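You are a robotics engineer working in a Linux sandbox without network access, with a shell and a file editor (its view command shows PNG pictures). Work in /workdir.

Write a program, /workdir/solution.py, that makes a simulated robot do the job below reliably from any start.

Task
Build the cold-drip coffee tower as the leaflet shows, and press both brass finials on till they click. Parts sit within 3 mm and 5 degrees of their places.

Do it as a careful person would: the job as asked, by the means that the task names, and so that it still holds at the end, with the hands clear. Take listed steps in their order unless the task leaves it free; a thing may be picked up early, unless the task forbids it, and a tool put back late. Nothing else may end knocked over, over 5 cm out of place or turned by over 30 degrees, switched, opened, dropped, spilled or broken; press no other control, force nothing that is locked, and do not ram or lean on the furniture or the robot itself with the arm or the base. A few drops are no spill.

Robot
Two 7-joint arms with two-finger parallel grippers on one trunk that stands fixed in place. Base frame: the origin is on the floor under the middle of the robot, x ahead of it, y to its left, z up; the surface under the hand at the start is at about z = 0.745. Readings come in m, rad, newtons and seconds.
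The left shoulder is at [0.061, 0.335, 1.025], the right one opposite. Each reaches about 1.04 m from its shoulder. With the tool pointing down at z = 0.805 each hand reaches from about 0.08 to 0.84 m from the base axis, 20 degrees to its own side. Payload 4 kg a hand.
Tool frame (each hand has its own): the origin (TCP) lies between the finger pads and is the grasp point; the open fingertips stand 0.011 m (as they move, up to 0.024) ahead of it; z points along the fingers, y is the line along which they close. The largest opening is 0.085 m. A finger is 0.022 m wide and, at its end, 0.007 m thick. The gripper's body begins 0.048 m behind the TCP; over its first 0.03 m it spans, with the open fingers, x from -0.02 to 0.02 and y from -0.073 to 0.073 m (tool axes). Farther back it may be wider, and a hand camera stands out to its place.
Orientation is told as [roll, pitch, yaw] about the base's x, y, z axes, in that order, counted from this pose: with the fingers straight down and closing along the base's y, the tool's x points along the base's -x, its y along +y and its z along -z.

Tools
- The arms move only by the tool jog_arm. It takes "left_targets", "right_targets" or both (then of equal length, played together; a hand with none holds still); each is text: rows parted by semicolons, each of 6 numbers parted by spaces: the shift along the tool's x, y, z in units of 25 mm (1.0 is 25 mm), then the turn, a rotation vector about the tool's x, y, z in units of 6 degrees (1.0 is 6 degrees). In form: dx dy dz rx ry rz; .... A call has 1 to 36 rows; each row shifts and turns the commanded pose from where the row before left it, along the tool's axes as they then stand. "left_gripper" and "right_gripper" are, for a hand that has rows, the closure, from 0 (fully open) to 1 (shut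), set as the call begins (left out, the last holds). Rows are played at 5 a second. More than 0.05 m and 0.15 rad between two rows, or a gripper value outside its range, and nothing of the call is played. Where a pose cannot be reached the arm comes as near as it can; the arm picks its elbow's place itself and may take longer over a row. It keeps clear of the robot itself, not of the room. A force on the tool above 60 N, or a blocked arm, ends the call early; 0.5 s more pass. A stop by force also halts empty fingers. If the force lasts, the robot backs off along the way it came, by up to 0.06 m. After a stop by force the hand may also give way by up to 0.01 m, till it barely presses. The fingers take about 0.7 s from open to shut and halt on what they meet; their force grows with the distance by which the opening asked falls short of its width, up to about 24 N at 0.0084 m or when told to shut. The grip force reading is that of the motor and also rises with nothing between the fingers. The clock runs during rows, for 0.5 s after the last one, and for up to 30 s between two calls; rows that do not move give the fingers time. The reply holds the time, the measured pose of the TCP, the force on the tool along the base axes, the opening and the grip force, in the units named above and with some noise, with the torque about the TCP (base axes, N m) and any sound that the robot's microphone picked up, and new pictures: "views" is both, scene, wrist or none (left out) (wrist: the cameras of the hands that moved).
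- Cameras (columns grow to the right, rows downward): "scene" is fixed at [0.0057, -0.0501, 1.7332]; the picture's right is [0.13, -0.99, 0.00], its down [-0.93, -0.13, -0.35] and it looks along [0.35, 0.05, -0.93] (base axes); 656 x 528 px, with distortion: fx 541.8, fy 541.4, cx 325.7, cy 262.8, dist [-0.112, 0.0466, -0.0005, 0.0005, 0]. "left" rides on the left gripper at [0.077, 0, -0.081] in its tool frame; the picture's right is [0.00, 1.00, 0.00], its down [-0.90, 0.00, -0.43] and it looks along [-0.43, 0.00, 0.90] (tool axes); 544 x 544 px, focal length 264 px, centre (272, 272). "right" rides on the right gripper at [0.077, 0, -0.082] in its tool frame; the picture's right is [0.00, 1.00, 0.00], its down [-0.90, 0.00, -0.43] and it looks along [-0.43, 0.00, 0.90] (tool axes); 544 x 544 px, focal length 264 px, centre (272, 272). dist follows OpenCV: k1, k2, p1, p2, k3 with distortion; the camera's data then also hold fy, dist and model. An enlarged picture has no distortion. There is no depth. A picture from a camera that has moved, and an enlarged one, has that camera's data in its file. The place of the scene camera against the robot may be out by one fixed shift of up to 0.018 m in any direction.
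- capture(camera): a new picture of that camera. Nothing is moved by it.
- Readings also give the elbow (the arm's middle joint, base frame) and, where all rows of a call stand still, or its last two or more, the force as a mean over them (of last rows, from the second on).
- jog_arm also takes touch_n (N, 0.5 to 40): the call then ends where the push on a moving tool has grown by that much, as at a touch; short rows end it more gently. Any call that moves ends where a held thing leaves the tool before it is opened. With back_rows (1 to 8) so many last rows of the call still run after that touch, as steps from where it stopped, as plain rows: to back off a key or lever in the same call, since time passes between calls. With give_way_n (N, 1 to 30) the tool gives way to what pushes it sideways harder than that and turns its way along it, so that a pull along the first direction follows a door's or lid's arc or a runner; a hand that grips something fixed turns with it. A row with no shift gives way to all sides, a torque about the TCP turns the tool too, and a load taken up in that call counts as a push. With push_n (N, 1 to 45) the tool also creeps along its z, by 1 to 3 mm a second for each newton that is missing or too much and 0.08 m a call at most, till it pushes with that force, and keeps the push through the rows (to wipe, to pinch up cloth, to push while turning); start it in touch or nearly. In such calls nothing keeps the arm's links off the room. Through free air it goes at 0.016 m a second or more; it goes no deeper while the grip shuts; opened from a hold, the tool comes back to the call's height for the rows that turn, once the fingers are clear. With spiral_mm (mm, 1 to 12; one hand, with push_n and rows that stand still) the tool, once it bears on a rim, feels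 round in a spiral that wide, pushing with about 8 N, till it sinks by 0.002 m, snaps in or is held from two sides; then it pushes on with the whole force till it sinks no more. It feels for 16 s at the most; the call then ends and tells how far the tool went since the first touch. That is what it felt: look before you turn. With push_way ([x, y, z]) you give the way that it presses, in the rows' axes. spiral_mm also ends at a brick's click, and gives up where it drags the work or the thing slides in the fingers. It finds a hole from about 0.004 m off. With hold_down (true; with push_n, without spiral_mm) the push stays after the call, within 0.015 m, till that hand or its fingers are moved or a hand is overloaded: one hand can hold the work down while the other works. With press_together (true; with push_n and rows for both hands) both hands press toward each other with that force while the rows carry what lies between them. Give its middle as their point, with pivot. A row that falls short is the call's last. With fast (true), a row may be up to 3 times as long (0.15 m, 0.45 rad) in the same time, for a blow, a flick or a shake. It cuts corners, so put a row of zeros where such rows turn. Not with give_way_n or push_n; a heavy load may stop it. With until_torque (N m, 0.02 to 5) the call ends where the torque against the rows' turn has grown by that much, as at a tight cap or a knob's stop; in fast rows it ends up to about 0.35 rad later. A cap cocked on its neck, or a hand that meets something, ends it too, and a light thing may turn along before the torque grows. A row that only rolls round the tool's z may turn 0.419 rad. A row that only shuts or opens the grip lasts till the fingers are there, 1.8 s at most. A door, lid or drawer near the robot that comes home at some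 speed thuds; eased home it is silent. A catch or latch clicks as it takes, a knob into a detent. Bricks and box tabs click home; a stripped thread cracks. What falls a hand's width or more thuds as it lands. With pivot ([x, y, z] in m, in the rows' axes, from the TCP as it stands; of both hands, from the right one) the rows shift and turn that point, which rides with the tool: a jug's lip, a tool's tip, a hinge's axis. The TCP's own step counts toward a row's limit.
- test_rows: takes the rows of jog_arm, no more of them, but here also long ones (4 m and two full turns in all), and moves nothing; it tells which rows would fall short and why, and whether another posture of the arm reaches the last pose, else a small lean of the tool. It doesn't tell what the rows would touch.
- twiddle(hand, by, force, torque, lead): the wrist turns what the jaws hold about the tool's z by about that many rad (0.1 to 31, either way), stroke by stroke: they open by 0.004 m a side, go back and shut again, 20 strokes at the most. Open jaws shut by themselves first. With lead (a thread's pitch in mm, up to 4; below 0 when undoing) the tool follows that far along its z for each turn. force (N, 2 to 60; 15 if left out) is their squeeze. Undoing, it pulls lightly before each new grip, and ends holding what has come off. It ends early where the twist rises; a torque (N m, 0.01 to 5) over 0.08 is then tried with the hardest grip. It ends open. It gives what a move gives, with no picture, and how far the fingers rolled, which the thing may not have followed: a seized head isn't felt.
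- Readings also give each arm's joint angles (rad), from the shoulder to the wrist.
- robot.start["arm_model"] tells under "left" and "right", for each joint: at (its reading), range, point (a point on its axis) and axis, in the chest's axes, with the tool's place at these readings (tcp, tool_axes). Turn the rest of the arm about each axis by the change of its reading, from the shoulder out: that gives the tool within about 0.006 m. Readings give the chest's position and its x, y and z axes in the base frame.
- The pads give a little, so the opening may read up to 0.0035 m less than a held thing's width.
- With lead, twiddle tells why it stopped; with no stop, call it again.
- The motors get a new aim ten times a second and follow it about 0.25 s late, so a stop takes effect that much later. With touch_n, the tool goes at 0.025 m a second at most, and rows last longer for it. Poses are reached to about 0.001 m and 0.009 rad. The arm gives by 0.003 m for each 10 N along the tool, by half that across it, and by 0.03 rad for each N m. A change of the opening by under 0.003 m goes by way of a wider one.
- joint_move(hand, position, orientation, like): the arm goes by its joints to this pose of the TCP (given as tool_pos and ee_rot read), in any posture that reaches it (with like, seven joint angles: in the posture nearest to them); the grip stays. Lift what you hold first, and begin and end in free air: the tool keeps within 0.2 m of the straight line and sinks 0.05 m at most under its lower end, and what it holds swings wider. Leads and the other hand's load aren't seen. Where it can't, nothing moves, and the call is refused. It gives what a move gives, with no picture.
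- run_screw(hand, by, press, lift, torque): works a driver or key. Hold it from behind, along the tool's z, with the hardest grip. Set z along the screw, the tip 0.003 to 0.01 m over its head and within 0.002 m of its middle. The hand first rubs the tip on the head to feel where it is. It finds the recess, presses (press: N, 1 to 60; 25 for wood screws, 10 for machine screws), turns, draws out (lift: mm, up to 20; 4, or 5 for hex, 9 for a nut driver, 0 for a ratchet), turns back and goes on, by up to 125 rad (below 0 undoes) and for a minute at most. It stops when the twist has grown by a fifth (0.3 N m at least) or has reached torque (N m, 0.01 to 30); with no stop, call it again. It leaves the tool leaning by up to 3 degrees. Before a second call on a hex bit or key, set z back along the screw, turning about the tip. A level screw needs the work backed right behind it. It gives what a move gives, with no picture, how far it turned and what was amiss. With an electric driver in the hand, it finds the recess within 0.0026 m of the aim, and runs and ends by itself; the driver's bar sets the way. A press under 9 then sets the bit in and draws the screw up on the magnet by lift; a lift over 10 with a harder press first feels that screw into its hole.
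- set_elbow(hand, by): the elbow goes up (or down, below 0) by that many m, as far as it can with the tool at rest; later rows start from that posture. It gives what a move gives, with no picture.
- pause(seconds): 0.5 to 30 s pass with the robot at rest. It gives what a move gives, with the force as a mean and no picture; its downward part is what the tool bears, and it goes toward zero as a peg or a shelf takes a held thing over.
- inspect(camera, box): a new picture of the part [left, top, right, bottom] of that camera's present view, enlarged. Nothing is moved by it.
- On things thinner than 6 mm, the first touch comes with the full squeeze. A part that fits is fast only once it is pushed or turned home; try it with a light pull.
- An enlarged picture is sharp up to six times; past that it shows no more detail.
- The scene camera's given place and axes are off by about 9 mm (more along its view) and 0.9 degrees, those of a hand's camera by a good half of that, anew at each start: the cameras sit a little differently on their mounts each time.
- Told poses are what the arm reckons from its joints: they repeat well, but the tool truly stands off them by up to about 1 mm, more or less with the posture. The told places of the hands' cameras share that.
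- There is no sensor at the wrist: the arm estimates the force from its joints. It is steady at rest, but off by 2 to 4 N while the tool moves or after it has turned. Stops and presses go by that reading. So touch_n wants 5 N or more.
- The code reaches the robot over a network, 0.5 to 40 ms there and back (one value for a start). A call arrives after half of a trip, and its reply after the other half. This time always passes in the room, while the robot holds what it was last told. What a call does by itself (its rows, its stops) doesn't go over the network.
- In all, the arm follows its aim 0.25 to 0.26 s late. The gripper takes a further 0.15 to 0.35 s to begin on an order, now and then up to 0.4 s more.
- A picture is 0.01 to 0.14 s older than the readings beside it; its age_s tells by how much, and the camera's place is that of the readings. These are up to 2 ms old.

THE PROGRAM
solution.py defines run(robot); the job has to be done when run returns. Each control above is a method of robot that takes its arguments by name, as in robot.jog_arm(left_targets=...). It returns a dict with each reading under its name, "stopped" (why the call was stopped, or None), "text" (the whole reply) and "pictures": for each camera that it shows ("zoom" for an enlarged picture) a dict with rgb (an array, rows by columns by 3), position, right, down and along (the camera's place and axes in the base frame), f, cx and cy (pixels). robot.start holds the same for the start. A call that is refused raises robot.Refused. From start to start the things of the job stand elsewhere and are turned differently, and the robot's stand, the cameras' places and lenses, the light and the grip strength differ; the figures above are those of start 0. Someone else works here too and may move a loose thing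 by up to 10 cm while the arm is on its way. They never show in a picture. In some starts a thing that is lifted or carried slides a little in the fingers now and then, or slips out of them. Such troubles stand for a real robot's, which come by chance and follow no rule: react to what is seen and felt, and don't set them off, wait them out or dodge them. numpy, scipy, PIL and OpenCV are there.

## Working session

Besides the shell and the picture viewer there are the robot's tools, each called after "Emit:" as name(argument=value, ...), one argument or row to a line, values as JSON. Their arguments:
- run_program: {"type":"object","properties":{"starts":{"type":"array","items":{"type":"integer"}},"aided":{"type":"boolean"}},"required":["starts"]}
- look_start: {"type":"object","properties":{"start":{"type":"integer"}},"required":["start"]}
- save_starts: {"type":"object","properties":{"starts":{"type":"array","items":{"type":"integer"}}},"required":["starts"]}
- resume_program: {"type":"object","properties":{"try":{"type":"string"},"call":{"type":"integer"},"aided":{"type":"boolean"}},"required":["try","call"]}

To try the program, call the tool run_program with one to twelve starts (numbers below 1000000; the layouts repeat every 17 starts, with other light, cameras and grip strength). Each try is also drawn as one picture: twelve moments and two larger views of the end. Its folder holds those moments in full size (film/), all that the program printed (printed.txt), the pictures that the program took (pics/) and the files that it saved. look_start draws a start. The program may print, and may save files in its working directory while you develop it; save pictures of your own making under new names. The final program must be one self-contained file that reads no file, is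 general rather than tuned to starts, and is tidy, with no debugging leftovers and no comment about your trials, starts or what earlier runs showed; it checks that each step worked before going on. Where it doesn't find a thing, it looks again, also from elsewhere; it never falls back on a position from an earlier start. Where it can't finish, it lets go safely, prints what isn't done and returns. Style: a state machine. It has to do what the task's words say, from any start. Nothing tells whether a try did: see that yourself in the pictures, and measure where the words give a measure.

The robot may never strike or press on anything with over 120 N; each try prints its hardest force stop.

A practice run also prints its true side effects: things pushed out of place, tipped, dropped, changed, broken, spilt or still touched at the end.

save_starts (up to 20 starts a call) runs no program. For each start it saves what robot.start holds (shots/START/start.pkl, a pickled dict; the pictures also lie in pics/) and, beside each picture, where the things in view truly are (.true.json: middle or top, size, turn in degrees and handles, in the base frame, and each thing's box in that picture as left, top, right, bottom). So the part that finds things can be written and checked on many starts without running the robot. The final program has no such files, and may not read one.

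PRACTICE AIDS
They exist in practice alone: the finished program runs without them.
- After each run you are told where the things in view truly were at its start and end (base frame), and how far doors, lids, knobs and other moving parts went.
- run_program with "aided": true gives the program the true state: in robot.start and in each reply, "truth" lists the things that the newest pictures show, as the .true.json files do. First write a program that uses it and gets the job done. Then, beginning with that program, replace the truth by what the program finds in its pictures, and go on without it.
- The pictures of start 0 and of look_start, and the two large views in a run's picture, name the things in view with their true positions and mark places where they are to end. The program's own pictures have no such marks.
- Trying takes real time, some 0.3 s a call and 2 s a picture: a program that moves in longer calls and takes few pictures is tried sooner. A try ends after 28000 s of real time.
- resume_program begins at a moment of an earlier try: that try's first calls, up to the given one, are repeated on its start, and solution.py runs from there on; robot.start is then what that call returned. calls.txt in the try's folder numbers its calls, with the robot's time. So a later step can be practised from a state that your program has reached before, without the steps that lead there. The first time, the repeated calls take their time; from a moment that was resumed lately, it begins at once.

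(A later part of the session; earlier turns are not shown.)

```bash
        hand, arm, goal, kind = transfer.hand, transfer.hand.arm, transfer.goal, transfer.thing.kind
        turned = angle_between(transfer.source.pose[:3, 2], UP) > 0.1 or angle_between(goal.pose[:3, 2], UP) > 0.1
        ready, clicks = UP * (goal.depth + 0.004), arm.clicks
        self.expect_load()
        seated = hand.gauge(goal, self.bearers, 0.005 if turned else 0.002)
        for across, along in FEELERS:
            arm.move([shifted(seated, ready)], step=0.008, swing=0.04, touch_n=8)
            self.expect_load()
            lag = arm.aim[:3, 3] - arm.pose[:3, 3]
            seated = hand.gauge(goal, self.bearers, 0.002)
            closing = unit(seated[:3, 1] * (1, 1, 0))
            aim = shifted(seated, lag + along * closing + across * np.cross(closing, UP))
            arm.move([shifted(aim, ready)], rest=1)
            arm.move([shifted(aim, -UP * 0.008)], step=0.002 if kind is VALVE else 0.001, rest=0, touch_n=6)
            self.expect_load()
            self.seated = seated
            left = arm.pose[2, 3] - seated[2, 3]
            if left < max(0.003, min(0.008, goal.depth - 0.005)) or not self.bearers:
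                return functools.partial(self.press, clicks) if kind is FINIAL and self.bearers else self.release
            arm.move([shifted(arm.aim, UP * max(0.003, ready[2] - left))], step=0.004, rest=0)
        return self.put_back

    def expect_load(self):
        hand, kind = self.transfer.hand, self.transfer.thing.kind
        if not hand.holds(kind):
            raise Setback(f'the {kind.name} slipped out of the fingers')

    def press(self, clicks):
        """Presses the finial on until it clicks."""
        arm = self.transfer.hand.arm
        for force in (12, 16, 20):
            if arm.clicks == clicks:
                arm.play([arm.aim] * 6, push_n=force, push_way=(-arm.aim[2, :3]).tolist())
        if arm.clicks == clicks:
            self.unclicked.add(self.step)
        else:
            self.unclicked.discard(self.step)
        arm.play([arm.aim] * 2)
        return self.release

    def release(self):
        """Opens the fingers and draws the hand back."""
        transfer = self.transfer
        hand, thing = transfer.hand, transfer.thing
        hand.arm.grip(gape(thing.kind))
        hand.load, thing.pose = None, transfer.goal.pose
        hand.arm.move([standoff(hand.arm.aim)], step=0.012)
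        if not self.bearers:
            return self.plan
        thing.built, self.done[self.step] = True, thing
        return self.check

    def check(self):
        """Looks whether the part that was just left sits in its place; in doubt, also from the sides."""
        world, hand, thing = self.world, self.transfer.hand, self.transfer.thing
        view = hand.shoot(cube(thing.middle(), thing.kind.extent + 0.03))
        anchor(view, [other for other in self.fixtures() if other is not thing], thing.opaque())
        if misfit(world, thing, [view])[0] > 1:
            self.audit(self.tower_views())
        elif self.step in self.unclicked:
            self.unbuild(self.step, thing.pose)
        return self.survey if self.missing() else self.plan

    def verify(self):
        """Looks the finished tower over from both sides."""
        self.audit(self.tower_views())
        self.verified = len(self.done) == len(STEPS)
        return self.finish if self.verified else self.survey

    def recover(self):
        """Empties the hands, takes them out of the way and finds out how things stand now."""
        if self.world is None:
            return self.wake
        for hand in self.hands:
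            if hand.load is not None and hand.holds(hand.load.kind) and self.transfer.goal is not self.transfer.source:
                return self.put_back
            self.empty(hand)
        for hand in self.hands:
            hand.go_home()
        if self.done:
            self.audit(self.tower_views())
        return self.survey

    def empty(self, hand):
        """Opens the hand; a part that it still holds is first lowered until it rests."""
        thing, arm = hand.load, hand.arm
        if thing is not None:
            if arm.opening > 0.003:
                arm.move([shifted(arm.aim, UP * (TABLE_HEIGHT - arm.aim[2, 3]))], step=0.003, touch_n=6)
            arm.grip(gape(thing.kind))
            arm.move([shifted(arm.aim, UP * 0.03 - 0.03 * arm.aim[:3, 2])], step=0.01, touch_n=12)
            self.world.things.remove(thing)
            hand.load = None

    def finish(self):
        """Lets go, takes the hands clear and tells how the job stands."""
        for hand in self.hands if self.world else ():
            try:
                self.empty(hand)
                hand.go_home()
            except (Setback, self.robot.Refused) as trouble:
                print(f'The {hand.arm.name} hand did not get home: {trouble}')
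        undone = [step.kind.name for step in STEPS if step not in self.done]
        if undone:
            print('Not done: ' + ', '.join(undone))
        else:
            print('The tower is built and both finials clicked.' if self.verified else 'The tower is built, but not checked.')
        return None


def run(robot):
    Job(robot).run()
E
cat > exp/hooks.py <<'E'


# ======== dev hooks
import pickle, time, traceback, builtins
_log = open('log.txt', 'w', buffering=1)
_S = dict(t=0.0, truth={}, shots=[], job=None, n=0)
np.set_printoptions(precision=1, suppress=True, linewidth=200)
KINDS = {k.name: k for k in (FOOT, BOARD, LEAFLET, CARAFE, DARK_PILLAR, PALE_PILLAR, SHELF, BREWER, SPREADER, FINIAL, TANK, LID, VALVE)}
def L(*a): builtins.print('%5.0f' % _S['t'], *a, file=_log)
def print(*a): builtins.print('%.0f' % _S['t'], *a); L('>>>', *a)
class _Proxy:
    def __init__(s, r): s._r = r; s.start = r.start; s.Refused = r.Refused
    def __getattr__(s, n):
        f = getattr(s._r, n)
        def g(**k):
            r = f(**k); _S['t'] = r.get('time_s', _S['t']); _S['n'] += 1; _S['last'] = r
            if n == 'inspect': _S['truth'] = r.get('truth') or []
            if r.get('stopped') and 'touch' not in str(r['stopped']): L('   STOP', n, r['stopped'][:150])
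            for l in r['text'].split('\n'):
                if l.startswith('heard'): L('   ', l)
            return r
        return g
def _terr(kind, pose):
    c = [t for t in _S['truth'] if t['name'] == kind.name]
    if not c: return ''
    m = place(pose, kind.middle); t = min(c, key=lambda t: np.linalg.norm(t['centre'] - m))
    return 'err %s tilt %.0f/%.0f' % ((m - t['centre']) * 1000, np.degrees(np.arccos(np.clip(pose[2, 2], -1, 1))), t['tilt'])
def _wrap(cls, name, after):
    f = getattr(cls, name) if cls else globals()[name]
    @functools.wraps(f)
    def g(*a, **k):
        t0 = time.process_time(); r = f(*a, **k); after(r, time.process_time() - t0, *a, **k); return r
    setattr(cls, name, g) if cls else globals().__setitem__(name, g)
def _state(name):
    f = getattr(Job, name)
    def g(self, *a):
        _S['job'] = self; _S['state'] = name
        if name not in ('overlook', 'approach', 'take', 'carry', 'seat', 'release', 'check', 'plan'): L(name.upper(), 'call', _S['n'])
        return f(self, *a)
    setattr(Job, name, g)
for _n in 'wake orient survey plan overlook approach take carry put_back seat press release check verify recover finish'.split(): _state(_n)
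def _shot(view, dt, hand, points=None):
    p = dict(_S['last']['pictures']['zoom']); p['rgb'] = cv2.imencode('.png', p['rgb'])[1]
    w = hand.world
    view.number = len(_S['shots'])
    _S['shots'].append(dict(pic=p, hand=hand.arm.name, tool=hand.arm.pose, joints=hand.arm.joints, opening=hand.arm.opening, state=_S['state'], t=_S['t'], truth=_S['truth'],
        seat=hand.lens.seat, tint=hand.lens.tint, hold=hand.hold, load=w.things.index(hand.load) if hand.load else None,
        things=[(t.kind.name, t.pose, t.built) for t in w.things] if w else None,
        target=w.things.index(_S['job'].transfer.thing) if w and _S['job'].transfer and _S['job'].transfer.thing in w.things else None,
        goal=(_S['job'].transfer.goal.pose, _S['job'].transfer.goal.depth) if _S['job'].transfer else None))
_wrap(Hand, 'shoot', _shot)
def _desc(t): return '%d/%d' % (np.degrees(np.arctan2(t[1, 2] + 1e-3 * t[1, 0], t[0, 2] + 1e-3 * t[0, 0])), np.degrees(np.arccos(np.clip(-t[2, 2], -1, 1))))
def _plan(r, dt, job):
    t = job.transfer
    if t and job.step: L('PLAN', STEPS.index(job.step), t.thing.kind.name, t.thing.middle().round(3).tolist(), t.hand.arm.name, t.grasp.attitude, 'cost %.1f' % t.cost, _desc(t.take), _desc(t.leave), 'bearers', len(job.bearers), 'cpu %.0f' % dt, 'call', _S['n'])
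_wrap(Job, 'plan', _plan)
_wrap(None, 'calibrate', lambda r, dt, *a: L('  calibrate %.2f' % r[1], r[0][:3, 3] * 1000))
_wrap(None, 'identify', lambda r, dt, w, t, v: L('  identify #%d %.2f' % (v[-1].number, r), 'tilt %.0f' % np.degrees(np.arccos(np.clip(t.pose[2, 2], -1, 1)))))
_wrap(Job, 'confirm', lambda r, dt, j, v: L('  confirm', r, offset(j.transfer.thing.kind, j.transfer.thing.pose, j.transfer.source.pose)[0] * 1000, _terr(j.transfer.thing.kind, j.transfer.thing.pose)))
def _pin(r, dt, w, t, v):
    if _S['state'] in ('overlook', 'survey') and r.exposure > 0.45 and r.merit < 0.05: L('    weak', t.kind.name, [x.number for x in v], '%.2f %.2f %.2f' % (r.edges, r.colours, r.exposure))
_wrap(None, 'pinpoint', _pin)
_wrap(None, 'misfit', lambda r, dt, w, t, v: L('  misfit', t.kind.name, [x.number for x in v], '%.2f' % r[0], offset(t.kind, r[1], t.pose)[0] * 1000, '%.1f' % np.degrees(offset(t.kind, r[1], t.pose)[1]), _terr(t.kind, t.pose)))
_wrap(None, 'search', lambda r, dt, w, k, v, t: L('  search cpu %.0f' % dt, len(v), [x.name for x in k], [(x.kind.name, x.middle().round(3).tolist(), round(np.degrees(np.arccos(np.clip(x.pose[2, 2], -1, 1))))) for x in r]))
_wrap(Hand, 'face', lambda r, dt, h, *a: r or L('  no viewpoint', h.arm.name, a[:4]))
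_wrap(Pilot, 'escape', lambda r, dt, h: L('  escape', h.arm.name))
_g = Hand.gauge
def _gauge(h, berth, *a):
    before = h.arm.pose @ h.hold; r = _g(h, berth, *a); s, ang = offset(h.load.kind, h.load.pose, before)
    L('  gauge #%d slid' % (len(_S['shots']) - 1), s * 1000, '%.1f deg' % np.degrees(ang), 'drift', (place(berth.pose, h.load.kind.middle) - place(r @ h.hold, h.load.kind.middle)) * 1000, 'to go', (r[:3, 3] - h.arm.pose[:3, 3]) * 1000, _terr(h.load.kind, h.load.pose))
    _S['seated'] = r; return r
Hand.gauge = _gauge
_m = Arm.move
def _move(a, w, **k):
    r = _m(a, w, **k)
    if k.get('touch_n') == 6 and 'seated' in _S: L('  down', (a.pose[:3, 3] - _S['seated'][:3, 3]) * 1000, 'F', a.force, 'open %.1f' % (a.opening * 1000), '' if not r else 'NO TOUCH')
    elif not r: L('  move stopped', a.stopped[:100], a.force)
    return r
Arm.move = _move
def run(robot):
    try: Job(_Proxy(robot)).run()
    except Exception: L(traceback.format_exc()); raise
    finally:
        pickle.dump(_S['shots'], open('shots.pkl', 'wb')); L('END calls', _S['n'], 'shots', len(_S['shots']), 'cpu %.0f' % time.process_time())
E
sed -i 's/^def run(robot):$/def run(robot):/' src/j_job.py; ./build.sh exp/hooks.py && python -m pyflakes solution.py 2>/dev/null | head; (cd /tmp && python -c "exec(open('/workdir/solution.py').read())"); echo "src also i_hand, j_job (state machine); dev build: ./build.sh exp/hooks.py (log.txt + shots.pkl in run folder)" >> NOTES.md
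```

```text
(no output)
```

```bash
cd /workdir && ls && wc -l src/*.py && cat src/a_geometry.py src/b_parts.py
```

```text
build.sh
exp
mont.py
pics
runs
shots
solution.py
src
start0
truthlib.py
   160 src/a_geometry.py
   152 src/b_parts.py
   170 src/c_arm.py
   211 src/d_views.py
   247 src/e_detect.py
   168 src/f_world.py
   226 src/g_search.py
   196 src/h_grasps.py
    81 src/i_hand.py
   390 src/j_job.py
  2001 total
"""Builds the cold-drip coffee tower of the leaflet with two arms and their hand cameras.

Poses are 4 x 4 matrices in the base frame; lengths are metres, angles radians.
"""
import functools
import itertools
from dataclasses import dataclass, field

import cv2
import numpy as np
from scipy import ndimage
from scipy.spatial.transform import Rotation


# ---------------------------------------------------------------- geometry

UP = np.array([0.0, 0.0, 1.0])
TOOL_DOWN = np.diag([-1.0, 1.0, -1.0])
DEG = np.pi / 180


class Setback(Exception):
    """A step did not work out; the state machine decides what comes next."""


def unit(v):
    v = np.asarray(v, float)
    return v / np.maximum(np.linalg.norm(v, axis=-1, keepdims=True), 1e-12)


def turn(vector):
    return cv2.Rodrigues(np.asarray(vector, float))[0]


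def turn_of(axes):
    return Rotation.from_matrix(axes).as_rotvec()


def frame(origin=(0, 0, 0), axes=None):
    pose = np.eye(4)
    pose[:3, 3] = origin
    if axes is not None:
        pose[:3, :3] = axes
    return pose


def inverse(pose):
    return frame(-pose[:3, :3].T @ pose[:3, 3], pose[:3, :3].T)


def place(pose, points):
    return np.asarray(points, float) @ pose[:3, :3].T + pose[:3, 3]


def shifted(pose, by):
    return frame(pose[:3, 3] + by, pose[:3, :3])


def axes_along(axis):
    """Axes whose z is the given direction and whose y is level."""
    z = unit(axis)
    y = np.cross(UP, z)
    y = unit(y) if np.linalg.norm(y) > 1e-6 else np.array([0.0, 1.0, 0.0])
    return np.column_stack([np.cross(y, z), y, z])


def tool_axes(heading, lean, camera_above=True):
    """Tool axes with a level closing line; the fingers lean from the vertical toward the heading."""
    z = np.array([np.sin(lean) * np.cos(heading), np.sin(lean) * np.sin(heading), -np.cos(lean)])
    y = np.array([-np.sin(heading), np.cos(heading), 0.0]) * (-1 if camera_above else 1)
    return np.column_stack([np.cross(y, z), y, z])


def angle_between(a, b):
    return float(np.arccos(np.clip(unit(a) @ unit(b), -1, 1)))


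def swung(axes, axis):
    """The axes, turned by the least that lays their z along the given direction."""
    about = np.cross(axes[:, 2], axis)
    about = unit(about) if np.linalg.norm(about) > 1e-9 else axes[:, 1]
    return turn(about * angle_between(axes[:, 2], axis)) @ axes


def gap(a, b):
    """Distance and angle between two poses."""
    return (float(np.linalg.norm(a[:3, 3] - b[:3, 3])),
            float(np.linalg.norm(turn_of(a[:3, :3].T @ b[:3, :3]))))


def between(a, b, shares):
    """Poses at these shares of the straight way from a to b."""
    shares = np.asarray(shares, float)[:, None]
    poses = np.tile(np.eye(4), (len(shares), 1, 1))
    poses[:, :3, :3] = a[:3, :3] @ Rotation.from_rotvec(shares * turn_of(a[:3, :3].T @ b[:3, :3])).as_matrix()
    poses[:, :3, 3] = a[:3, 3] + shares * (b[:3, 3] - a[:3, 3])
    return poses


def subdivide(start, waypoints, step, swing):
    """The way through the waypoints in pieces no longer than step and swing."""
    pieces = []
    for goal in waypoints:
        distance, angle = gap(start, goal)
        count = max(1, int(np.ceil(max(distance / step, angle / swing))))
        pieces.append(between(start, goal, np.arange(1, count + 1) / count))
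        start = goal
    return np.concatenate(pieces)


@dataclass
class Solid:
    """A box (three half sizes) or a cylinder along z (radius, half length) about its pose."""
    pose: np.ndarray
    half: tuple

    def moved(self, pose):
        return Solid(pose @ self.pose, self.half)

    def distance(self, points):
        local = np.abs((points - self.pose[:3, 3]) @ self.pose[:3, :3])
        if len(self.half) == 2:
            local = np.stack([np.hypot(local[..., 0], local[..., 1]), local[..., 2]], -1)
        local -= self.half
        return np.linalg.norm(np.maximum(local, 0), axis=-1) + np.minimum(local.max(-1), 0)


def box(x, y, z):
    """The box that spans these three ranges."""
    spans = np.array([x, y, z], float)
    return Solid(frame(spans.mean(1)), tuple(np.abs(np.diff(spans)[:, 0]) / 2))


def drum(radius, low, high, x=0.0, y=0.0):
    return Solid(frame((x, y, (low + high) / 2)), (radius, (high - low) / 2))


def rod_between(a, b, radius):
    return Solid(frame((a + b) / 2, axes_along(b - a)), (radius, np.linalg.norm(b - a) / 2 + radius))


def cube(centre, half):
    return centre + half * np.array(list(itertools.product((-1, 1), repeat=3)))


def clearance(solids, centres, radii, enough=0.05):
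    """The least gap, up to enough, between the solids and each row of spheres in centres (rows, spheres, 3)."""
    middle = centres.mean(1)
    extent = (np.linalg.norm(centres - middle[:, None], axis=-1) + radii).max(1)
    least = np.full(len(centres), float(enough))
    for solid in solids:
        near = np.flatnonzero(solid.distance(middle) - extent < least)
        if len(near):
            least[near] = np.minimum(least[near], (solid.distance(centres[near]) - radii).min(1))
    return least


def carried(poses, spheres):
    """Centres of the spheres (rows of x, y, z, radius) as they ride on each of the poses."""
    return np.einsum('nij,pj->npi', poses[:, :3, :3], spheres[:, :3]) + poses[:, None, :3, 3]


# ---------------------------------------------------------------- parts

@dataclass
class Lathe:
    """A turned body; its profile runs as (radius, height) in mm from the underside round to the top."""
    profile: list
    colour: str
    at: tuple = (0.0, 0.0)

    def __post_init__(self):
        self.profile = np.array(self.profile, float) / 1000

    def drums(self, pick):
        """Stacked cylinders round (pick = max) or within (pick = min) the body."""
        return [drum(pick(r0, r1), z0, z1, *self.at)
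                for (r0, z0), (r1, z1) in zip(self.profile, self.profile[1:]) if z1 > z0]


@dataclass
class Slab:
    """A box, by its three ranges in mm."""
    spans: list
    colour: str

    def __post_init__(self):
        self.spans = np.array(self.spans, float) / 1000


class Kind:
    """The shape of a part: its origin lies in the middle of its underside, z points up."""

    def __init__(self, name, bodies, holes=()):
        self.name, self.holes = name, holes
        self.lathes = [b for b in bodies if isinstance(b, Lathe)]
        self.slabs = [b for b in bodies if isinstance(b, Slab)]
        boxes = [box(*slab.spans) for slab in self.slabs]
        self.solids = boxes + [d for lathe in self.lathes for d in lathe.drums(max)]
        self.opaque = boxes + [d for lathe in self.lathes if lathe.colour != 'glass' and lathe.profile[0, 0] == 0
                               for d in lathe.drums(min)]
        self.round = not self.slabs
        self.skin = self.surface_points()
        self.height = self.skin[:, 2].max()
        self.radius = np.hypot(*self.skin[:, :2].T).max()
        self.middle = UP * self.height / 2
        self.extent = np.linalg.norm(self.skin - self.middle, axis=1).max()

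    def surface_points(self):
        points = []
        for slab in self.slabs:
            points += itertools.product(*[np.linspace(a, b, 2 + int((b - a) / 0.016)) for a, b in slab.spans])
        for lathe in self.lathes:
            for (r0, z0), (r1, z1) in zip(lathe.profile, lathe.profile[1:]):
                for share in np.linspace(0, 1, 2 + int((z1 - z0) / 0.02)) if z1 > z0 else ():
                    r, z = r0 + share * (r1 - r0), z0 + share * (z1 - z0)
                    points += [(lathe.at[0] + r * np.cos(a), lathe.at[1] + r * np.sin(a), z)
                               for a in np.linspace(0, 2 * np.pi, 16 if r > 0.015 else 8, endpoint=False)]
        return np.unique(np.round(points, 5), axis=0)


def pin(low, high, at=(0.0, 0.0)):
    return Lathe([(0, low), (5, low), (5, high - 1.5), (3.5, high), (0, high)], 'brass', at)


def pillar(name, length, colour):
    return Kind(name, [Lathe([(0, 0), (12, 0), (12, length), (0, length)], colour), pin(length, length + 26)])


def tube(inner, outer, low, high, colour, at=(0.0, 0.0)):
    return Lathe([(inner, low), (outer, low), (outer, high), (inner, high), (inner, low)], colour, at)


PIN_SPAN = 0.075
FOOT = Kind('slate foot', [Slab([(-60, 60), (-105, 105), (0, 20)], 'black'), tube(31.2, 35.3, 20, 25, 'brass'),
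                           pin(20, 36, (0, PIN_SPAN)), pin(20, 36, (0, -PIN_SPAN))])
BOARD = Kind('parts board', [
    Slab([(-150, 150), (-350, 350), (0, 12)], 'beige'),
    Slab([(-112, -88), (-315, -265), (105, 110)], 'beige'),
    Slab([(-112, -88), (-315, -309), (12, 105)], 'beige'), Slab([(-112, -88), (-271, -265), (12, 105)], 'beige'),
    tube(15.4, 21, 12, 39, 'beige', (0.0, 0.29)), tube(15.4, 21, 12, 39, 'beige', (0.10, -0.30)),
    *[Slab([(-118, -82), (y - 4, y + 4), (12, 24)], 'beige') for y in (-170, -80, 80, 170)],
    *[Lathe([(0, 12), (4, 12), (4, 25), (0, 25)], 'beige', at)
      for at in [(0.02, -0.16), (0.02, -0.22), (0.105, -0.16), (0.105, -0.22), (0.105, 0.16), (0.105, 0.22)]]])
LEAFLET = Kind('leaflet', [Slab([(-148.5, 160), (-210, 210), (0, 2)], 'grey'), Slab([(-133, -66), (-196, -85), (0, 3)], 'black'),
                           Lathe([(0, 2), (15, 2), (15, 4), (0, 4)], 'teal', (-0.099, -0.14))])
LEAFLET_SLOPE = 63 * DEG
CARAFE = Kind('carafe', [
    Lathe([(0, 0), (28.5, 0), (30, 2), (30, 66), (27.5, 76), (21, 88), (24.3, 101)], 'glass'),
    Lathe([(30.3, 38.3), (30.3, 58)], 'teal')])
DARK_PILLAR = pillar('long dark pillar', 125, 'walnut')
PALE_PILLAR = pillar('short pale pillar', 100, 'maple')
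SHELF = Kind('tower shelf', [Slab([(-28, 28), (-97, 97), (0, 10)], 'walnut')],
             holes=[(0, y, z, r) for z in (0, 0.010) for y, r in ((0, 0.0154), (PIN_SPAN, 0.0057), (-PIN_SPAN, 0.0057))])
BREWER = Kind('short brew cylinder', [
    Lathe([(0, 0), (2.5, 0), (3.8, 1.5), (3.8, 12)], 'glass'),
    Lathe([(0, 12), (13, 12), (14.5, 13.5), (14.5, 24), (26, 24), (26, 32), (0, 32)], 'black'),
    tube(23, 25.9, 32, 74, 'glass')])
SPREADER = Kind('drip spreader', [
    Lathe([(0, 0), (22, 0), (22, 6), (26, 6), (26, 9), (7, 9), (7, 22), (4.2, 26), (0, 26)], 'grey')])
FINIAL = Kind('brass finial', [Lathe([(0, 0), (11, 0), (11, 20), (6, 25), (0, 25)], 'brass')],
              holes=[(0, 0, 0, 0.0067), (0, 0, 0, 0.0052)])
TANK = Kind('tall water tank', [
    Lathe([(0, 0), (2.5, 0), (3.8, 1.5), (3.8, 12)], 'brass'),
    Lathe([(0, 12), (13, 12), (14.5, 13.5), (14.5, 24), (30, 24), (30, 32), (0, 32)], 'black'),
    tube(27, 29.9, 32, 119, 'glass')])
LID = Kind('tank lid', [Lathe([(0, 0), (26, 0), (26, 7), (30, 7), (30, 19), (0, 19)], 'teal')],
           holes=[(0, 0, 0, 0.004), (0, 0, 0.019, 0.0055)])
VALVE = Kind('drip valve rod', [
    Lathe([(0, 0), (3, 0), (3, 96)], 'brass'),
    Lathe([(0, 96), (9, 96), (9, 112), (7.2, 114), (0, 114)], 'black')])

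# The tilts, in degrees, at which each part can rest on a level surface.
RESTS = {CARAFE: (0, 90, 180), DARK_PILLAR: (0, 90), PALE_PILLAR: (0, 90), SHELF: (0,), BREWER: (0, 47, 90, 180),
         SPREADER: (0, 141, 180), FINIAL: (0, 90, 180), TANK: (0, 90, 180), LID: (0, 90, 180), VALVE: (86.5,)}
STEADY_RESTS = {CARAFE: (0, 90), DARK_PILLAR: (0, 90), PALE_PILLAR: (0, 90), SHELF: (0,), BREWER: (90, 180),
                SPREADER: (0,), FINIAL: (0, 90), TANK: (90, 180), LID: (0, 90), VALVE: (86.5,)}
# Where the board's pegs, supports and stand hold parts, in the board's frame.
STOCK = ([(DARK_PILLAR, (0.105, y, 0.012)) for y in (0.16, 0.22)] + [(PALE_PILLAR, (0.105, y, 0.012)) for y in (-0.16, -0.22)] +
         [(SHELF, (-0.1, y, 0.024)) for y in (0.125, -0.125)] + [(VALVE, (-0.1, -0.29, 0.014))])


@dataclass(eq=False)
class Step:
    """A step of the leaflet: the part, its place across and over the foot, and how deep it goes in there (mm)."""
    kind: Kind
    across: float
    height: float
    depth: float


STEPS = [Step(CARAFE, 0, 20, 5), Step(DARK_PILLAR, 75, 20, 16), Step(DARK_PILLAR, -75, 20, 16), Step(SHELF, 0, 145, 26),
         Step(BREWER, 0, 131, 24), Step(SPREADER, 0, 199, 6), Step(PALE_PILLAR, 75, 155, 16), Step(PALE_PILLAR, -75, 155, 16),
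         Step(SHELF, 0, 255, 26), Step(FINIAL, 75, 265, 16), Step(FINIAL, -75, 265, 16), Step(TANK, 0, 241, 24),
         Step(LID, 0, 353, 7), Step(VALVE, 0, 276, 96)]


@dataclass(eq=False)
class Thing:
    """A part and where it is believed to be."""
    kind: Kind
    pose: np.ndarray
    built: bool = False

    def solids(self):
        return [solid.moved(self.pose) for solid in self.kind.solids]

    def opaque(self):
        return [solid.moved(self.pose) for solid in self.kind.opaque]

    def middle(self):
        return place(self.pose, self.kind.middle)
```

```bash
cd /workdir && cat src/c_arm.py src/d_views.py
```

```text
# ---------------------------------------------------------------- arms

WIDEST = 0.085
HOME_JOINTS = np.array([0.0, -0.15, 0.0, 1.75, 0.0, 1.10, 0.0])
ROW_SHIFT, ROW_TURN, MOST_ROWS = 0.025, 6 * DEG, 36


def fingertip(opening):
    """How far the fingertips stand ahead of the TCP; the fingers swing on a parallelogram."""
    return np.sqrt(0.057 ** 2 - (opening / 2 - 0.005) ** 2) - 0.0325


def hand_spheres(opening, margin=0.0):
    """The hand's outline in the tool frame; all but the fingers' ends are grown by the margin."""
    half, tip = opening / 2, fingertip(opening)
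    ends, body = [], []
    for side in (-1, 1):
        for x, y, back in itertools.product((-0.011, 0, 0.011), (0, 0.012), np.linspace(0, 0.036, 6)):
            ends.append((x, side * (half + y), tip - back, 0.0))
        knuckle = np.array([side * (half + 0.018), tip - 0.05])
        crank = np.array([side * (0.055 + 0.11 * opening), -0.075 - 0.24 * opening])
        for share in np.linspace(0, 1, 4):
            body.append((0, *(knuckle + share * (crank - knuckle)), 0.014))
            y, z = (1 - share) * np.array([side * (half + 0.009), tip - 0.046]) + share * np.array([side * 0.013, -0.088])
            body += [(x, y, z, 0.008) for x in (-0.012, 0.012)]
        body += [(0, side * 0.022, z, 0.023) for z in (-0.072, -0.094)]
        body.append((0.06, side * 0.028, -0.165, 0.025))
    body += [(0, 0, -0.07, 0.022), (0.082, 0, -0.107, 0.025), (0.055, 0, -0.125, 0.013), (0.06, 0, -0.165, 0.025),
             (-0.044, 0, -0.098, 0.022), (-0.044, 0, -0.118, 0.022)]
    body += [(0.028 * np.cos(a), 0.028 * np.sin(a), -0.117, 0.013) for a in np.arange(8) * np.pi / 4]
    body += [(0, 0, z, 0.043) for z in np.linspace(-0.14, -0.27, 6)]
    return np.vstack([ends, np.array(body) + [0, 0, 0, margin]])


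def hand_covers(opening, margin=0.002):
    """Convex pieces (corners in the tool frame) that cover what the hand hides from its own camera."""
    half, tip = opening / 2, fingertip(opening)
    pieces = [((-0.02, 0.02), (-0.044, 0.044), (-0.085, -0.048))]
    for side in (-1, 1):
        pieces += [((-0.011, 0.011), sorted((side * half, side * (half + 0.014))), (tip - 0.04, tip)),
                   ((-0.02, 0.02), sorted((side * min(half, 0.013), side * (half + 0.035))), (-0.085, tip - 0.05)),
                   ((-0.02, 0.02), sorted((side * half, side * (half + 0.028))), (tip - 0.06, tip - 0.037))]
    return [np.array(list(itertools.product(*[(a - margin, b + margin) for a, b in spans]))) for spans in pieces]


class Chain:
    """The kinematics of one arm, for many postures at once."""
    LINK_RADII = np.array([0.06, 0.06, 0.06, 0.078, 0.055, 0.052, 0.052, 0.068])
    END_MARGINS = np.array([0.3, 0.15, 0.3, 0.05, 0.3, 0.05, 0.15])

    def __init__(self, model, chest):
        self.rest = np.array(model['at'])
        self.low, self.high = np.array(model['range']).T
        self.points = place(chest, model['point'])
        self.axes = unit(model['axis']) @ chest[:3, :3].T
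        self.tool = chest @ frame(model['tcp'], turn(turn_of(np.array(model['tool_axes']).T)))
        self.cross = np.array([np.cross(np.eye(3), axis) for axis in self.axes])

    def forward(self, joints):
        """Tool poses, and a point on and the direction of each joint's axis."""
        count = len(joints)
        moved = np.tile(np.eye(4), (count, 1, 1))
        points, axes = np.empty((count, 7, 3)), np.empty((count, 7, 3))
        for i, angle in enumerate((joints - self.rest).T[:, :, None, None]):
            points[:, i] = moved[:, :3, :3] @ self.points[i] + moved[:, :3, 3]
            axes[:, i] = moved[:, :3, :3] @ self.axes[i]
            spin = np.eye(3) + np.sin(angle) * self.cross[i] + (1 - np.cos(angle)) * (self.cross[i] @ self.cross[i])
            moved[:, :3, :3] = moved[:, :3, :3] @ spin
            moved[:, :3, 3] = points[:, i] - moved[:, :3, :3] @ self.points[i]
        return moved @ self.tool, points, axes

    def follow(self, joints, ways):
        """Postures along the ways (steps, rows, 4, 4) with the least joint motion, as the arm picks them.

        Also gives each posture's reserve: how far it stays from the joints' ends and from full stretch.
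        """
        postures, reserves = [], []
        for goal in ways:
            for _ in range(3):
                tool, points, axes = self.forward(joints)
                error = np.hstack([goal[:, :3, 3] - tool[:, :3, 3],
                                   np.cross(tool[:, :3, :3], goal[:, :3, :3], axis=1).sum(2) / 2])
                rates = np.concatenate([np.cross(axes, tool[:, None, :3, 3] - points), axes], 2)
                step = rates @ np.linalg.solve(rates.transpose(0, 2, 1) @ rates + 1e-5 * np.eye(6), error[..., None])
                joints = joints + np.clip(step[..., 0], -0.3, 0.3)
            to_ends = np.minimum(joints - self.low, self.high - joints) - self.END_MARGINS
            reserve = np.minimum(to_ends.min(1), joints[:, 3] - 0.3)
            postures.append(joints)
            reserves.append(np.where(np.linalg.norm(error, axis=1) < 0.004, reserve, -1.0))
        return np.array(postures), np.array(reserves)

    def links(self, joints):
        """Centres of the spheres that cover upper arm, elbow, forearm and wrist."""
        points = self.forward(joints)[1]
        shoulder, elbow, wrist = points[:, 1], points[:, 3], points[:, 5]
        return np.stack([shoulder + s * (elbow - shoulder) for s in (0.4, 0.6, 0.8, 1)] +
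                        [elbow + s * (wrist - elbow) for s in (0.25, 0.5, 0.75, 1)], 1)


class Arm:
    """One arm with its gripper: keeps the commanded pose and turns ways into rows."""

    def __init__(self, robot, name):
        self.robot, self.name = robot, name
        start = robot.start
        self.chain = Chain(start['arm_model'][name], frame(start['chest position'], np.array(start['chest axes']).T))
        self.home = self.chain.forward(HOME_JOINTS[None])[0][0]
        self.shoulder = self.chain.points[1]
        self.side, self.clicks = np.sign(self.shoulder[1]), 0
        self.read(start)
        self.aim = self.pose

    def read(self, reply):
        def reading(key):
            return np.array(reply[f'{self.name}_{key}'], float)
        self.pose = frame(reading('tool_pos'), Rotation.from_euler('xyz', reading('ee_rot')).as_matrix() @ TOOL_DOWN)
        self.joints, self.force, self.opening = reading('joint angles'), reading('ft_force'), float(reading('opening'))
        self.stopped, self.text = reply['stopped'], reply['text']
        self.clicks += any('heard' in line and ('snap' in line or 'click' in line) for line in self.text.split('\n'))

    def rows(self, poses):
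        rows, last = [], self.aim
        for pose in poses:
            step = inverse(last) @ pose
            rows.append(' '.join(f'{v:.5f}' for v in (*step[:3, 3] / ROW_SHIFT, *turn_of(step[:3, :3]) / ROW_TURN)))
            last = pose
        return {f'{self.name}_targets': '; '.join(rows)}

    def play(self, poses, **options):
        """Plays the poses as rows; False if the robot ended a call early."""
        for first in range(0, len(poses), MOST_ROWS):
            part = poses[first:first + MOST_ROWS]
            self.read(self.robot.jog_arm(**self.rows(part), **options))
            distance, angle = gap(part[-1], self.pose)
            self.aim = self.pose if self.stopped or distance > 0.0015 or angle > 0.012 else part[-1]
            if self.stopped:
                return False
        return True

    def move(self, waypoints, step=0.035, swing=0.12, rest=2, **options):
        poses = list(subdivide(self.aim, waypoints, step, swing))
        return self.play(poses + poses[-1:] * rest, **options)

    def grip(self, opening, rest=4):
        closure = float(np.clip(1 - opening / WIDEST, 0, 1))
        return self.play([self.aim] * rest, **{f'{self.name}_gripper': closure})

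    def reaches(self, waypoints):
        """Whether the robot itself finds the way playable."""
        try:
            reply = self.robot.test_rows(**self.rows(subdivide(self.aim, waypoints, 1.0, 1.0)))
        except self.robot.Refused:
            return False
        return 'fall short' not in reply['text']

    def unwind(self):
        """Goes by the joints to the home pose in the home posture."""
        orientation = Rotation.from_matrix(self.home[:3, :3] @ TOOL_DOWN).as_euler('xyz')
        self.read(self.robot.joint_move(hand=self.name, position=self.home[:3, 3].tolist(),
                                        orientation=orientation.tolist(), like=HOME_JOINTS.tolist()))
        self.aim = self.home if gap(self.home, self.pose)[0] < 0.0015 else self.pose

    def solids(self, joints=None):
        """This arm as an obstacle for the other one, as it stands or in the given posture."""
        (tool,), (points,), _ = self.chain.forward((self.joints if joints is None else joints)[None])
        camera, tip = place(tool, [(0.05, 0, -0.13), (0, 0, -0.05)])
        return [rod_between(points[1], points[3], 0.075), rod_between(points[3], points[5], 0.07),
                rod_between(points[5], tip, 0.075), rod_between(camera, tip, 0.06)]


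# ---------------------------------------------------------------- pictures and model fitting

def nudge(values):
    """A pose from three shifts and a rotation vector."""
    return frame(values[:3], turn(values[3:6]))


def blocked(solids, points, eye):
    """Which of the points a solid hides from the eye."""
    hidden = np.zeros(len(points), bool)
    if not len(points):
        return hidden
    middle = points.mean(0)
    extent = np.linalg.norm(points - middle, axis=1).max()
    sight = middle + np.linspace(0, 1, 12)[:, None] * (eye - middle)
    for solid in solids:
        if solid.distance(sight).min() > extent + np.linalg.norm(eye - middle) / 20:
            continue
        start = (points - solid.pose[:3, 3]) @ solid.pose[:3, :3]
        ray = (eye - points) @ solid.pose[:3, :3] + 1e-9
        half = np.array(solid.half) - 0.0004
        flats = half if len(half) == 3 else half[[0, 0, 1]]
        ends = (np.array([-flats, flats])[:, None] - start) / ray
        enter, leave = ends.min(0).max(1), ends.max(0).min(1)
        if len(half) == 2:
            a, b = (ray[:, :2] ** 2).sum(1), (ray[:, :2] * start[:, :2]).sum(1)
            root = np.sqrt(np.maximum(b * b - a * ((start[:, :2] ** 2).sum(1) - half[0] ** 2), 0))
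            enter, leave = np.maximum(enter, (-b - root) / a), np.minimum(leave, (-b + root) / a)
        hidden |= (leave > np.maximum(enter, 0) + 1e-6) & (enter < 1)
    return hidden


def ring(at, radius, height, spacing):
    """Points round a level circle, and their outward directions."""
    angles = np.linspace(0, 2 * np.pi, max(8, int(2 * np.pi * radius / spacing)), endpoint=False)
    outward = np.column_stack([np.cos(angles), np.sin(angles), 0 * angles])
    return np.array([*at, height]) + radius * outward, outward


def stations(a, b, spacing):
    count = max(1, round(np.linalg.norm(b - a) / spacing))
    return a + (np.arange(count)[:, None] + 0.5) / count * (b - a)


def lathe_edges(lathe, eye, spacing):
    """The rims that face the eye, and the two contour lines of each wall."""
    corners, glass = lathe.profile, lathe.colour == 'glass'
    runs = unit(np.diff(corners, axis=0))
    closed = np.allclose(corners[0], corners[-1])
    for i, (radius, height) in enumerate(corners[:len(corners) - closed]):
        faces = [runs[j] for j in (i - 1, i) if (0 <= j or closed) and j < len(runs)]
        if radius == 0 or (len(faces) == 2 and faces[0] @ faces[1] > 0.9):
            continue
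        points, outward = ring(lathe.at, radius, height, spacing)
        facing = [((dz * outward - dr * UP) * (eye - points)).sum(1) > 0 for dr, dz in faces]
        convex = faces[0][0] * faces[-1][1] - faces[0][1] * faces[-1][0] >= 0
        seen = (np.any if convex else np.all)(facing, 0) | glass
        yield points[seen], np.cross(UP, outward[seen])
    offset = eye[:2] - lathe.at
    for a, b, (dr, dz) in zip(corners, corners[1:], runs):
        cosine = (a[0] + dr / dz * (eye[2] - a[1])) / (np.hypot(*offset) + 1e-9) if dz > 0 else 2
        for side in (-1, 1) if abs(cosine) < 1 else ():
            angle = np.arctan2(offset[1], offset[0]) + side * np.arccos(cosine)
            ends = [np.array([lathe.at[0] + r * np.cos(angle), lathe.at[1] + r * np.sin(angle), z]) for r, z in (a, b)]
            points = stations(*ends, spacing)
            yield points, np.tile(unit(ends[1] - ends[0]), (len(points), 1))


def slab_edges(slab, eye, spacing):
    facing = np.column_stack([eye < slab.spans[:, 0], eye > slab.spans[:, 1]])
    for along, first, second in itertools.product(range(3), range(2), range(2)):
        i, j = (along + 1) % 3, (along + 2) % 3
        if facing[i, first] or facing[j, second]:
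            ends = np.zeros((2, 3))
            ends[:, along], ends[:, i], ends[:, j] = slab.spans[along], slab.spans[i, first], slab.spans[j, second]
            points = stations(*ends, spacing)
            yield points, np.tile(np.eye(3)[along], (len(points), 1))


def outline(kind, eye, spacing):
    """Points on the edges of a kind that show from the eye, with their directions; all in the part's frame."""
    edges = [edge for lathe in kind.lathes for edge in lathe_edges(lathe, eye, spacing)]
    edges += [edge for slab in kind.slabs for edge in slab_edges(slab, eye, spacing)]
    for x, y, height, radius in kind.holes:
        if (eye[2] - height) * (height - kind.height / 2) > 0:
            points, outward = ring((x, y), radius, height, spacing / 2)
            edges.append((points, np.cross(UP, outward)))
    points, directions = (np.concatenate(column) for column in zip(*edges))
    seen = ~blocked(kind.opaque, points, eye)
    return points[seen], directions[seen]


def group_outline(members, eye, spacing):
    """The same for several things, whose poses and the eye are given in one frame; they may hide each other."""
    edges = []
    for thing in members:
        points, directions = outline(thing.kind, place(inverse(thing.pose), eye), spacing)
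        points = place(thing.pose, points)
        seen = ~blocked([solid for other in members if other is not thing for solid in other.opaque()], points, eye)
        edges.append((points[seen], directions[seen] @ thing.pose[:3, :3].T))
    return tuple(np.concatenate(column) for column in zip(*edges))


class Lens:
    """What is learnt about a hand camera: how it really sits on its mount, and how it renders the board's colour."""

    def __init__(self):
        self.seat = np.eye(4)
        self.tint = np.array([4.8, 0.145, 0.225])


class View:
    """A picture of a hand camera, as lightness and two colour channels (red - green, green - blue, all in logs)."""

    def __init__(self, picture, lens, tool, covers):
        axes = np.column_stack([picture['right'], picture['down'], picture['along']])
        self.told, self.lens, self.tool = frame(picture['position'], turn(turn_of(axes))), lens, tool
        self.drift = np.eye(4)
        self.f, self.centre = picture['f'], np.array([picture['cx'], picture['cy']]) - 0.5
        logs = np.log(cv2.GaussianBlur(np.asarray(picture['rgb'], np.float32), (0, 0), 0.9) + 12)
        self.image = cv2.transform(logs, np.array([[0.3, 0.5, 0.2], [1, -1, 0], [0, 1, -1]], np.float32))
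        self.noise = float(np.median(np.linalg.norm(self.image[:, 2:] - self.image[:, :-2], axis=2))) / 2
        self.free = np.ones(self.image.shape[:2], np.uint8)
        for corners in covers:
            seen = place(inverse(self.pose) @ tool, corners)
            seen[:, 2] = np.maximum(seen[:, 2], 0.01)
            cv2.fillConvexPoly(self.free, cv2.convexHull(self.pixels(seen).astype(np.int32)), 0)

    @property
    def pose(self):
        return self.drift @ self.told @ self.lens.seat

    def pixels(self, seen):
        """Pixels of points that are given in the camera's frame."""
        return self.f * seen[..., :2] / np.maximum(seen[..., 2:], 1e-3) + self.centre

    def project(self, points):
        return self.pixels(place(inverse(self.pose), points))

    def shows(self, pixels):
        column, row = np.rint(np.moveaxis(pixels, -1, 0)).astype(int)
        height, width = self.free.shape
        inside = (column > 2) & (column < width - 3) & (row > 2) & (row < height - 3)
        return inside & (self.free[row.clip(0, height - 1), column.clip(0, width - 1)] > 0)

    def edges(self, model, relative, spacing, blockers):
        """The visible edge points of a kind, or of a list of things, at this pose in the camera's frame.

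        Also gives their pixels and their normals in the picture.
        """
        trace = outline if isinstance(model, Kind) else group_outline
        points, directions = trace(model, inverse(relative)[:3, 3], spacing)
        seen = place(relative, points)
        pixels = self.pixels(seen)
        run = (self.pixels(seen + 1e-4 * directions @ relative[:3, :3].T) - pixels) * seen[:, 2:] / self.f / 1e-4
        keep = self.shows(pixels) & (np.linalg.norm(run, axis=1) > 0.25)
        keep[keep] = ~blocked(blockers, place(self.pose, seen[keep]), self.pose[:3, 3])
        return points[keep], pixels[keep], unit(run[keep]) @ [[0, 1], [-1, 0]]

    def crossings(self, pixels, normals, span):
        """Offsets (pixels) and strengths (0 to 1) of the clearest edges along each normal."""
        steps = np.arange(-span - 2, span + 3.0)
        grid = (pixels[:, None, None] + steps[:, None, None] * normals[:, None, None] +
                np.arange(-4, 5, 2.0)[:, None] * (normals @ [[0, 1], [-1, 0]])[:, None, None]).astype(np.float32)
        profile = cv2.remap(self.image, grid.reshape(len(pixels), -1, 2), None, cv2.INTER_LINEAR,
                            borderMode=cv2.BORDER_REPLICATE).reshape(*grid.shape[:3], 3).mean(2)
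        slope = np.linalg.norm(profile[:, 2:] - profile[:, :-2], axis=2) / 2
        before, peak, after = slope[:, :-2], slope[:, 1:-1], slope[:, 2:]
        offsets = steps[2:-2] + (before - after) / np.minimum(2 * (before + after - 2 * peak), -1e-9)
        excess = np.maximum(peak - 0.8 * self.noise, 0)
        strengths = np.where((peak >= before) & (peak > after), excess / (excess + 1.5 * self.noise + 0.002), 0)
        best = np.argsort(-strengths, axis=1)[:, :5]
        return np.take_along_axis(offsets, best, 1), np.take_along_axis(strengths, best, 1)


def fit(model, views, relative, spread, reaches, blockers=(), start=None):
    """Fits parameters so that the model's edges fall on edges in the views.

    relative(parameters, view) is the part's pose in that camera's frame; spread says how far each parameter
    may lie from zero. Gives the parameters and the support: the share of the edges that were found in place.
    """
    spread = np.asarray(spread, float)
    values = np.zeros(len(spread)) if start is None else np.array(start, float)
    spacing, support = np.clip(model.radius / 12, 0.001, 0.004) if isinstance(model, Kind) else 0.003, 0.0
    for reach in reaches:
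        rows = []
        for view in views:
            points, pixels, normals = view.edges(model, relative(values, view), spacing, blockers)
            if len(points) < 5:
                continue
            scale = place(relative(values, view), points)[:, 2:] / view.f
            rates = [((view.pixels(place(relative(values + step, view), points)) - pixels) * normals).sum(1) / 1e-5
                     for step in 1e-5 * np.eye(len(values))]
            offsets, strengths = view.crossings(pixels, normals, int(2.5 * reach / scale.mean()) + 3)
            rows.append((np.column_stack(rates) * scale, offsets * scale, strengths, np.maximum(reach, 0.8 * scale)))
        if not rows:
            return values, 0.0
        rates, offsets, strengths, width = (np.concatenate(column) for column in zip(*rows))
        change = np.zeros(len(values))
        for _ in range(6):
            pull = strengths ** 2 * np.exp(-0.5 * ((offsets - (rates @ change)[:, None]) / width) ** 2)
            total = pull.sum(1)
            weighted = rates.T * (total / (total + 0.15) / width[:, 0] ** 2 / 8)
            change = np.linalg.solve(weighted @ rates + np.diag(spread ** -2.0),
                                     weighted @ ((pull * offsets).sum(1) / (total + 1e-9)) - values / spread ** 2)
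        values = values + change
        miss = (offsets - (rates @ change)[:, None]) / np.maximum(width, 0.0005)
        support = float((strengths * np.exp(-0.5 * miss ** 2)).max(1).mean())
    return values, support
```

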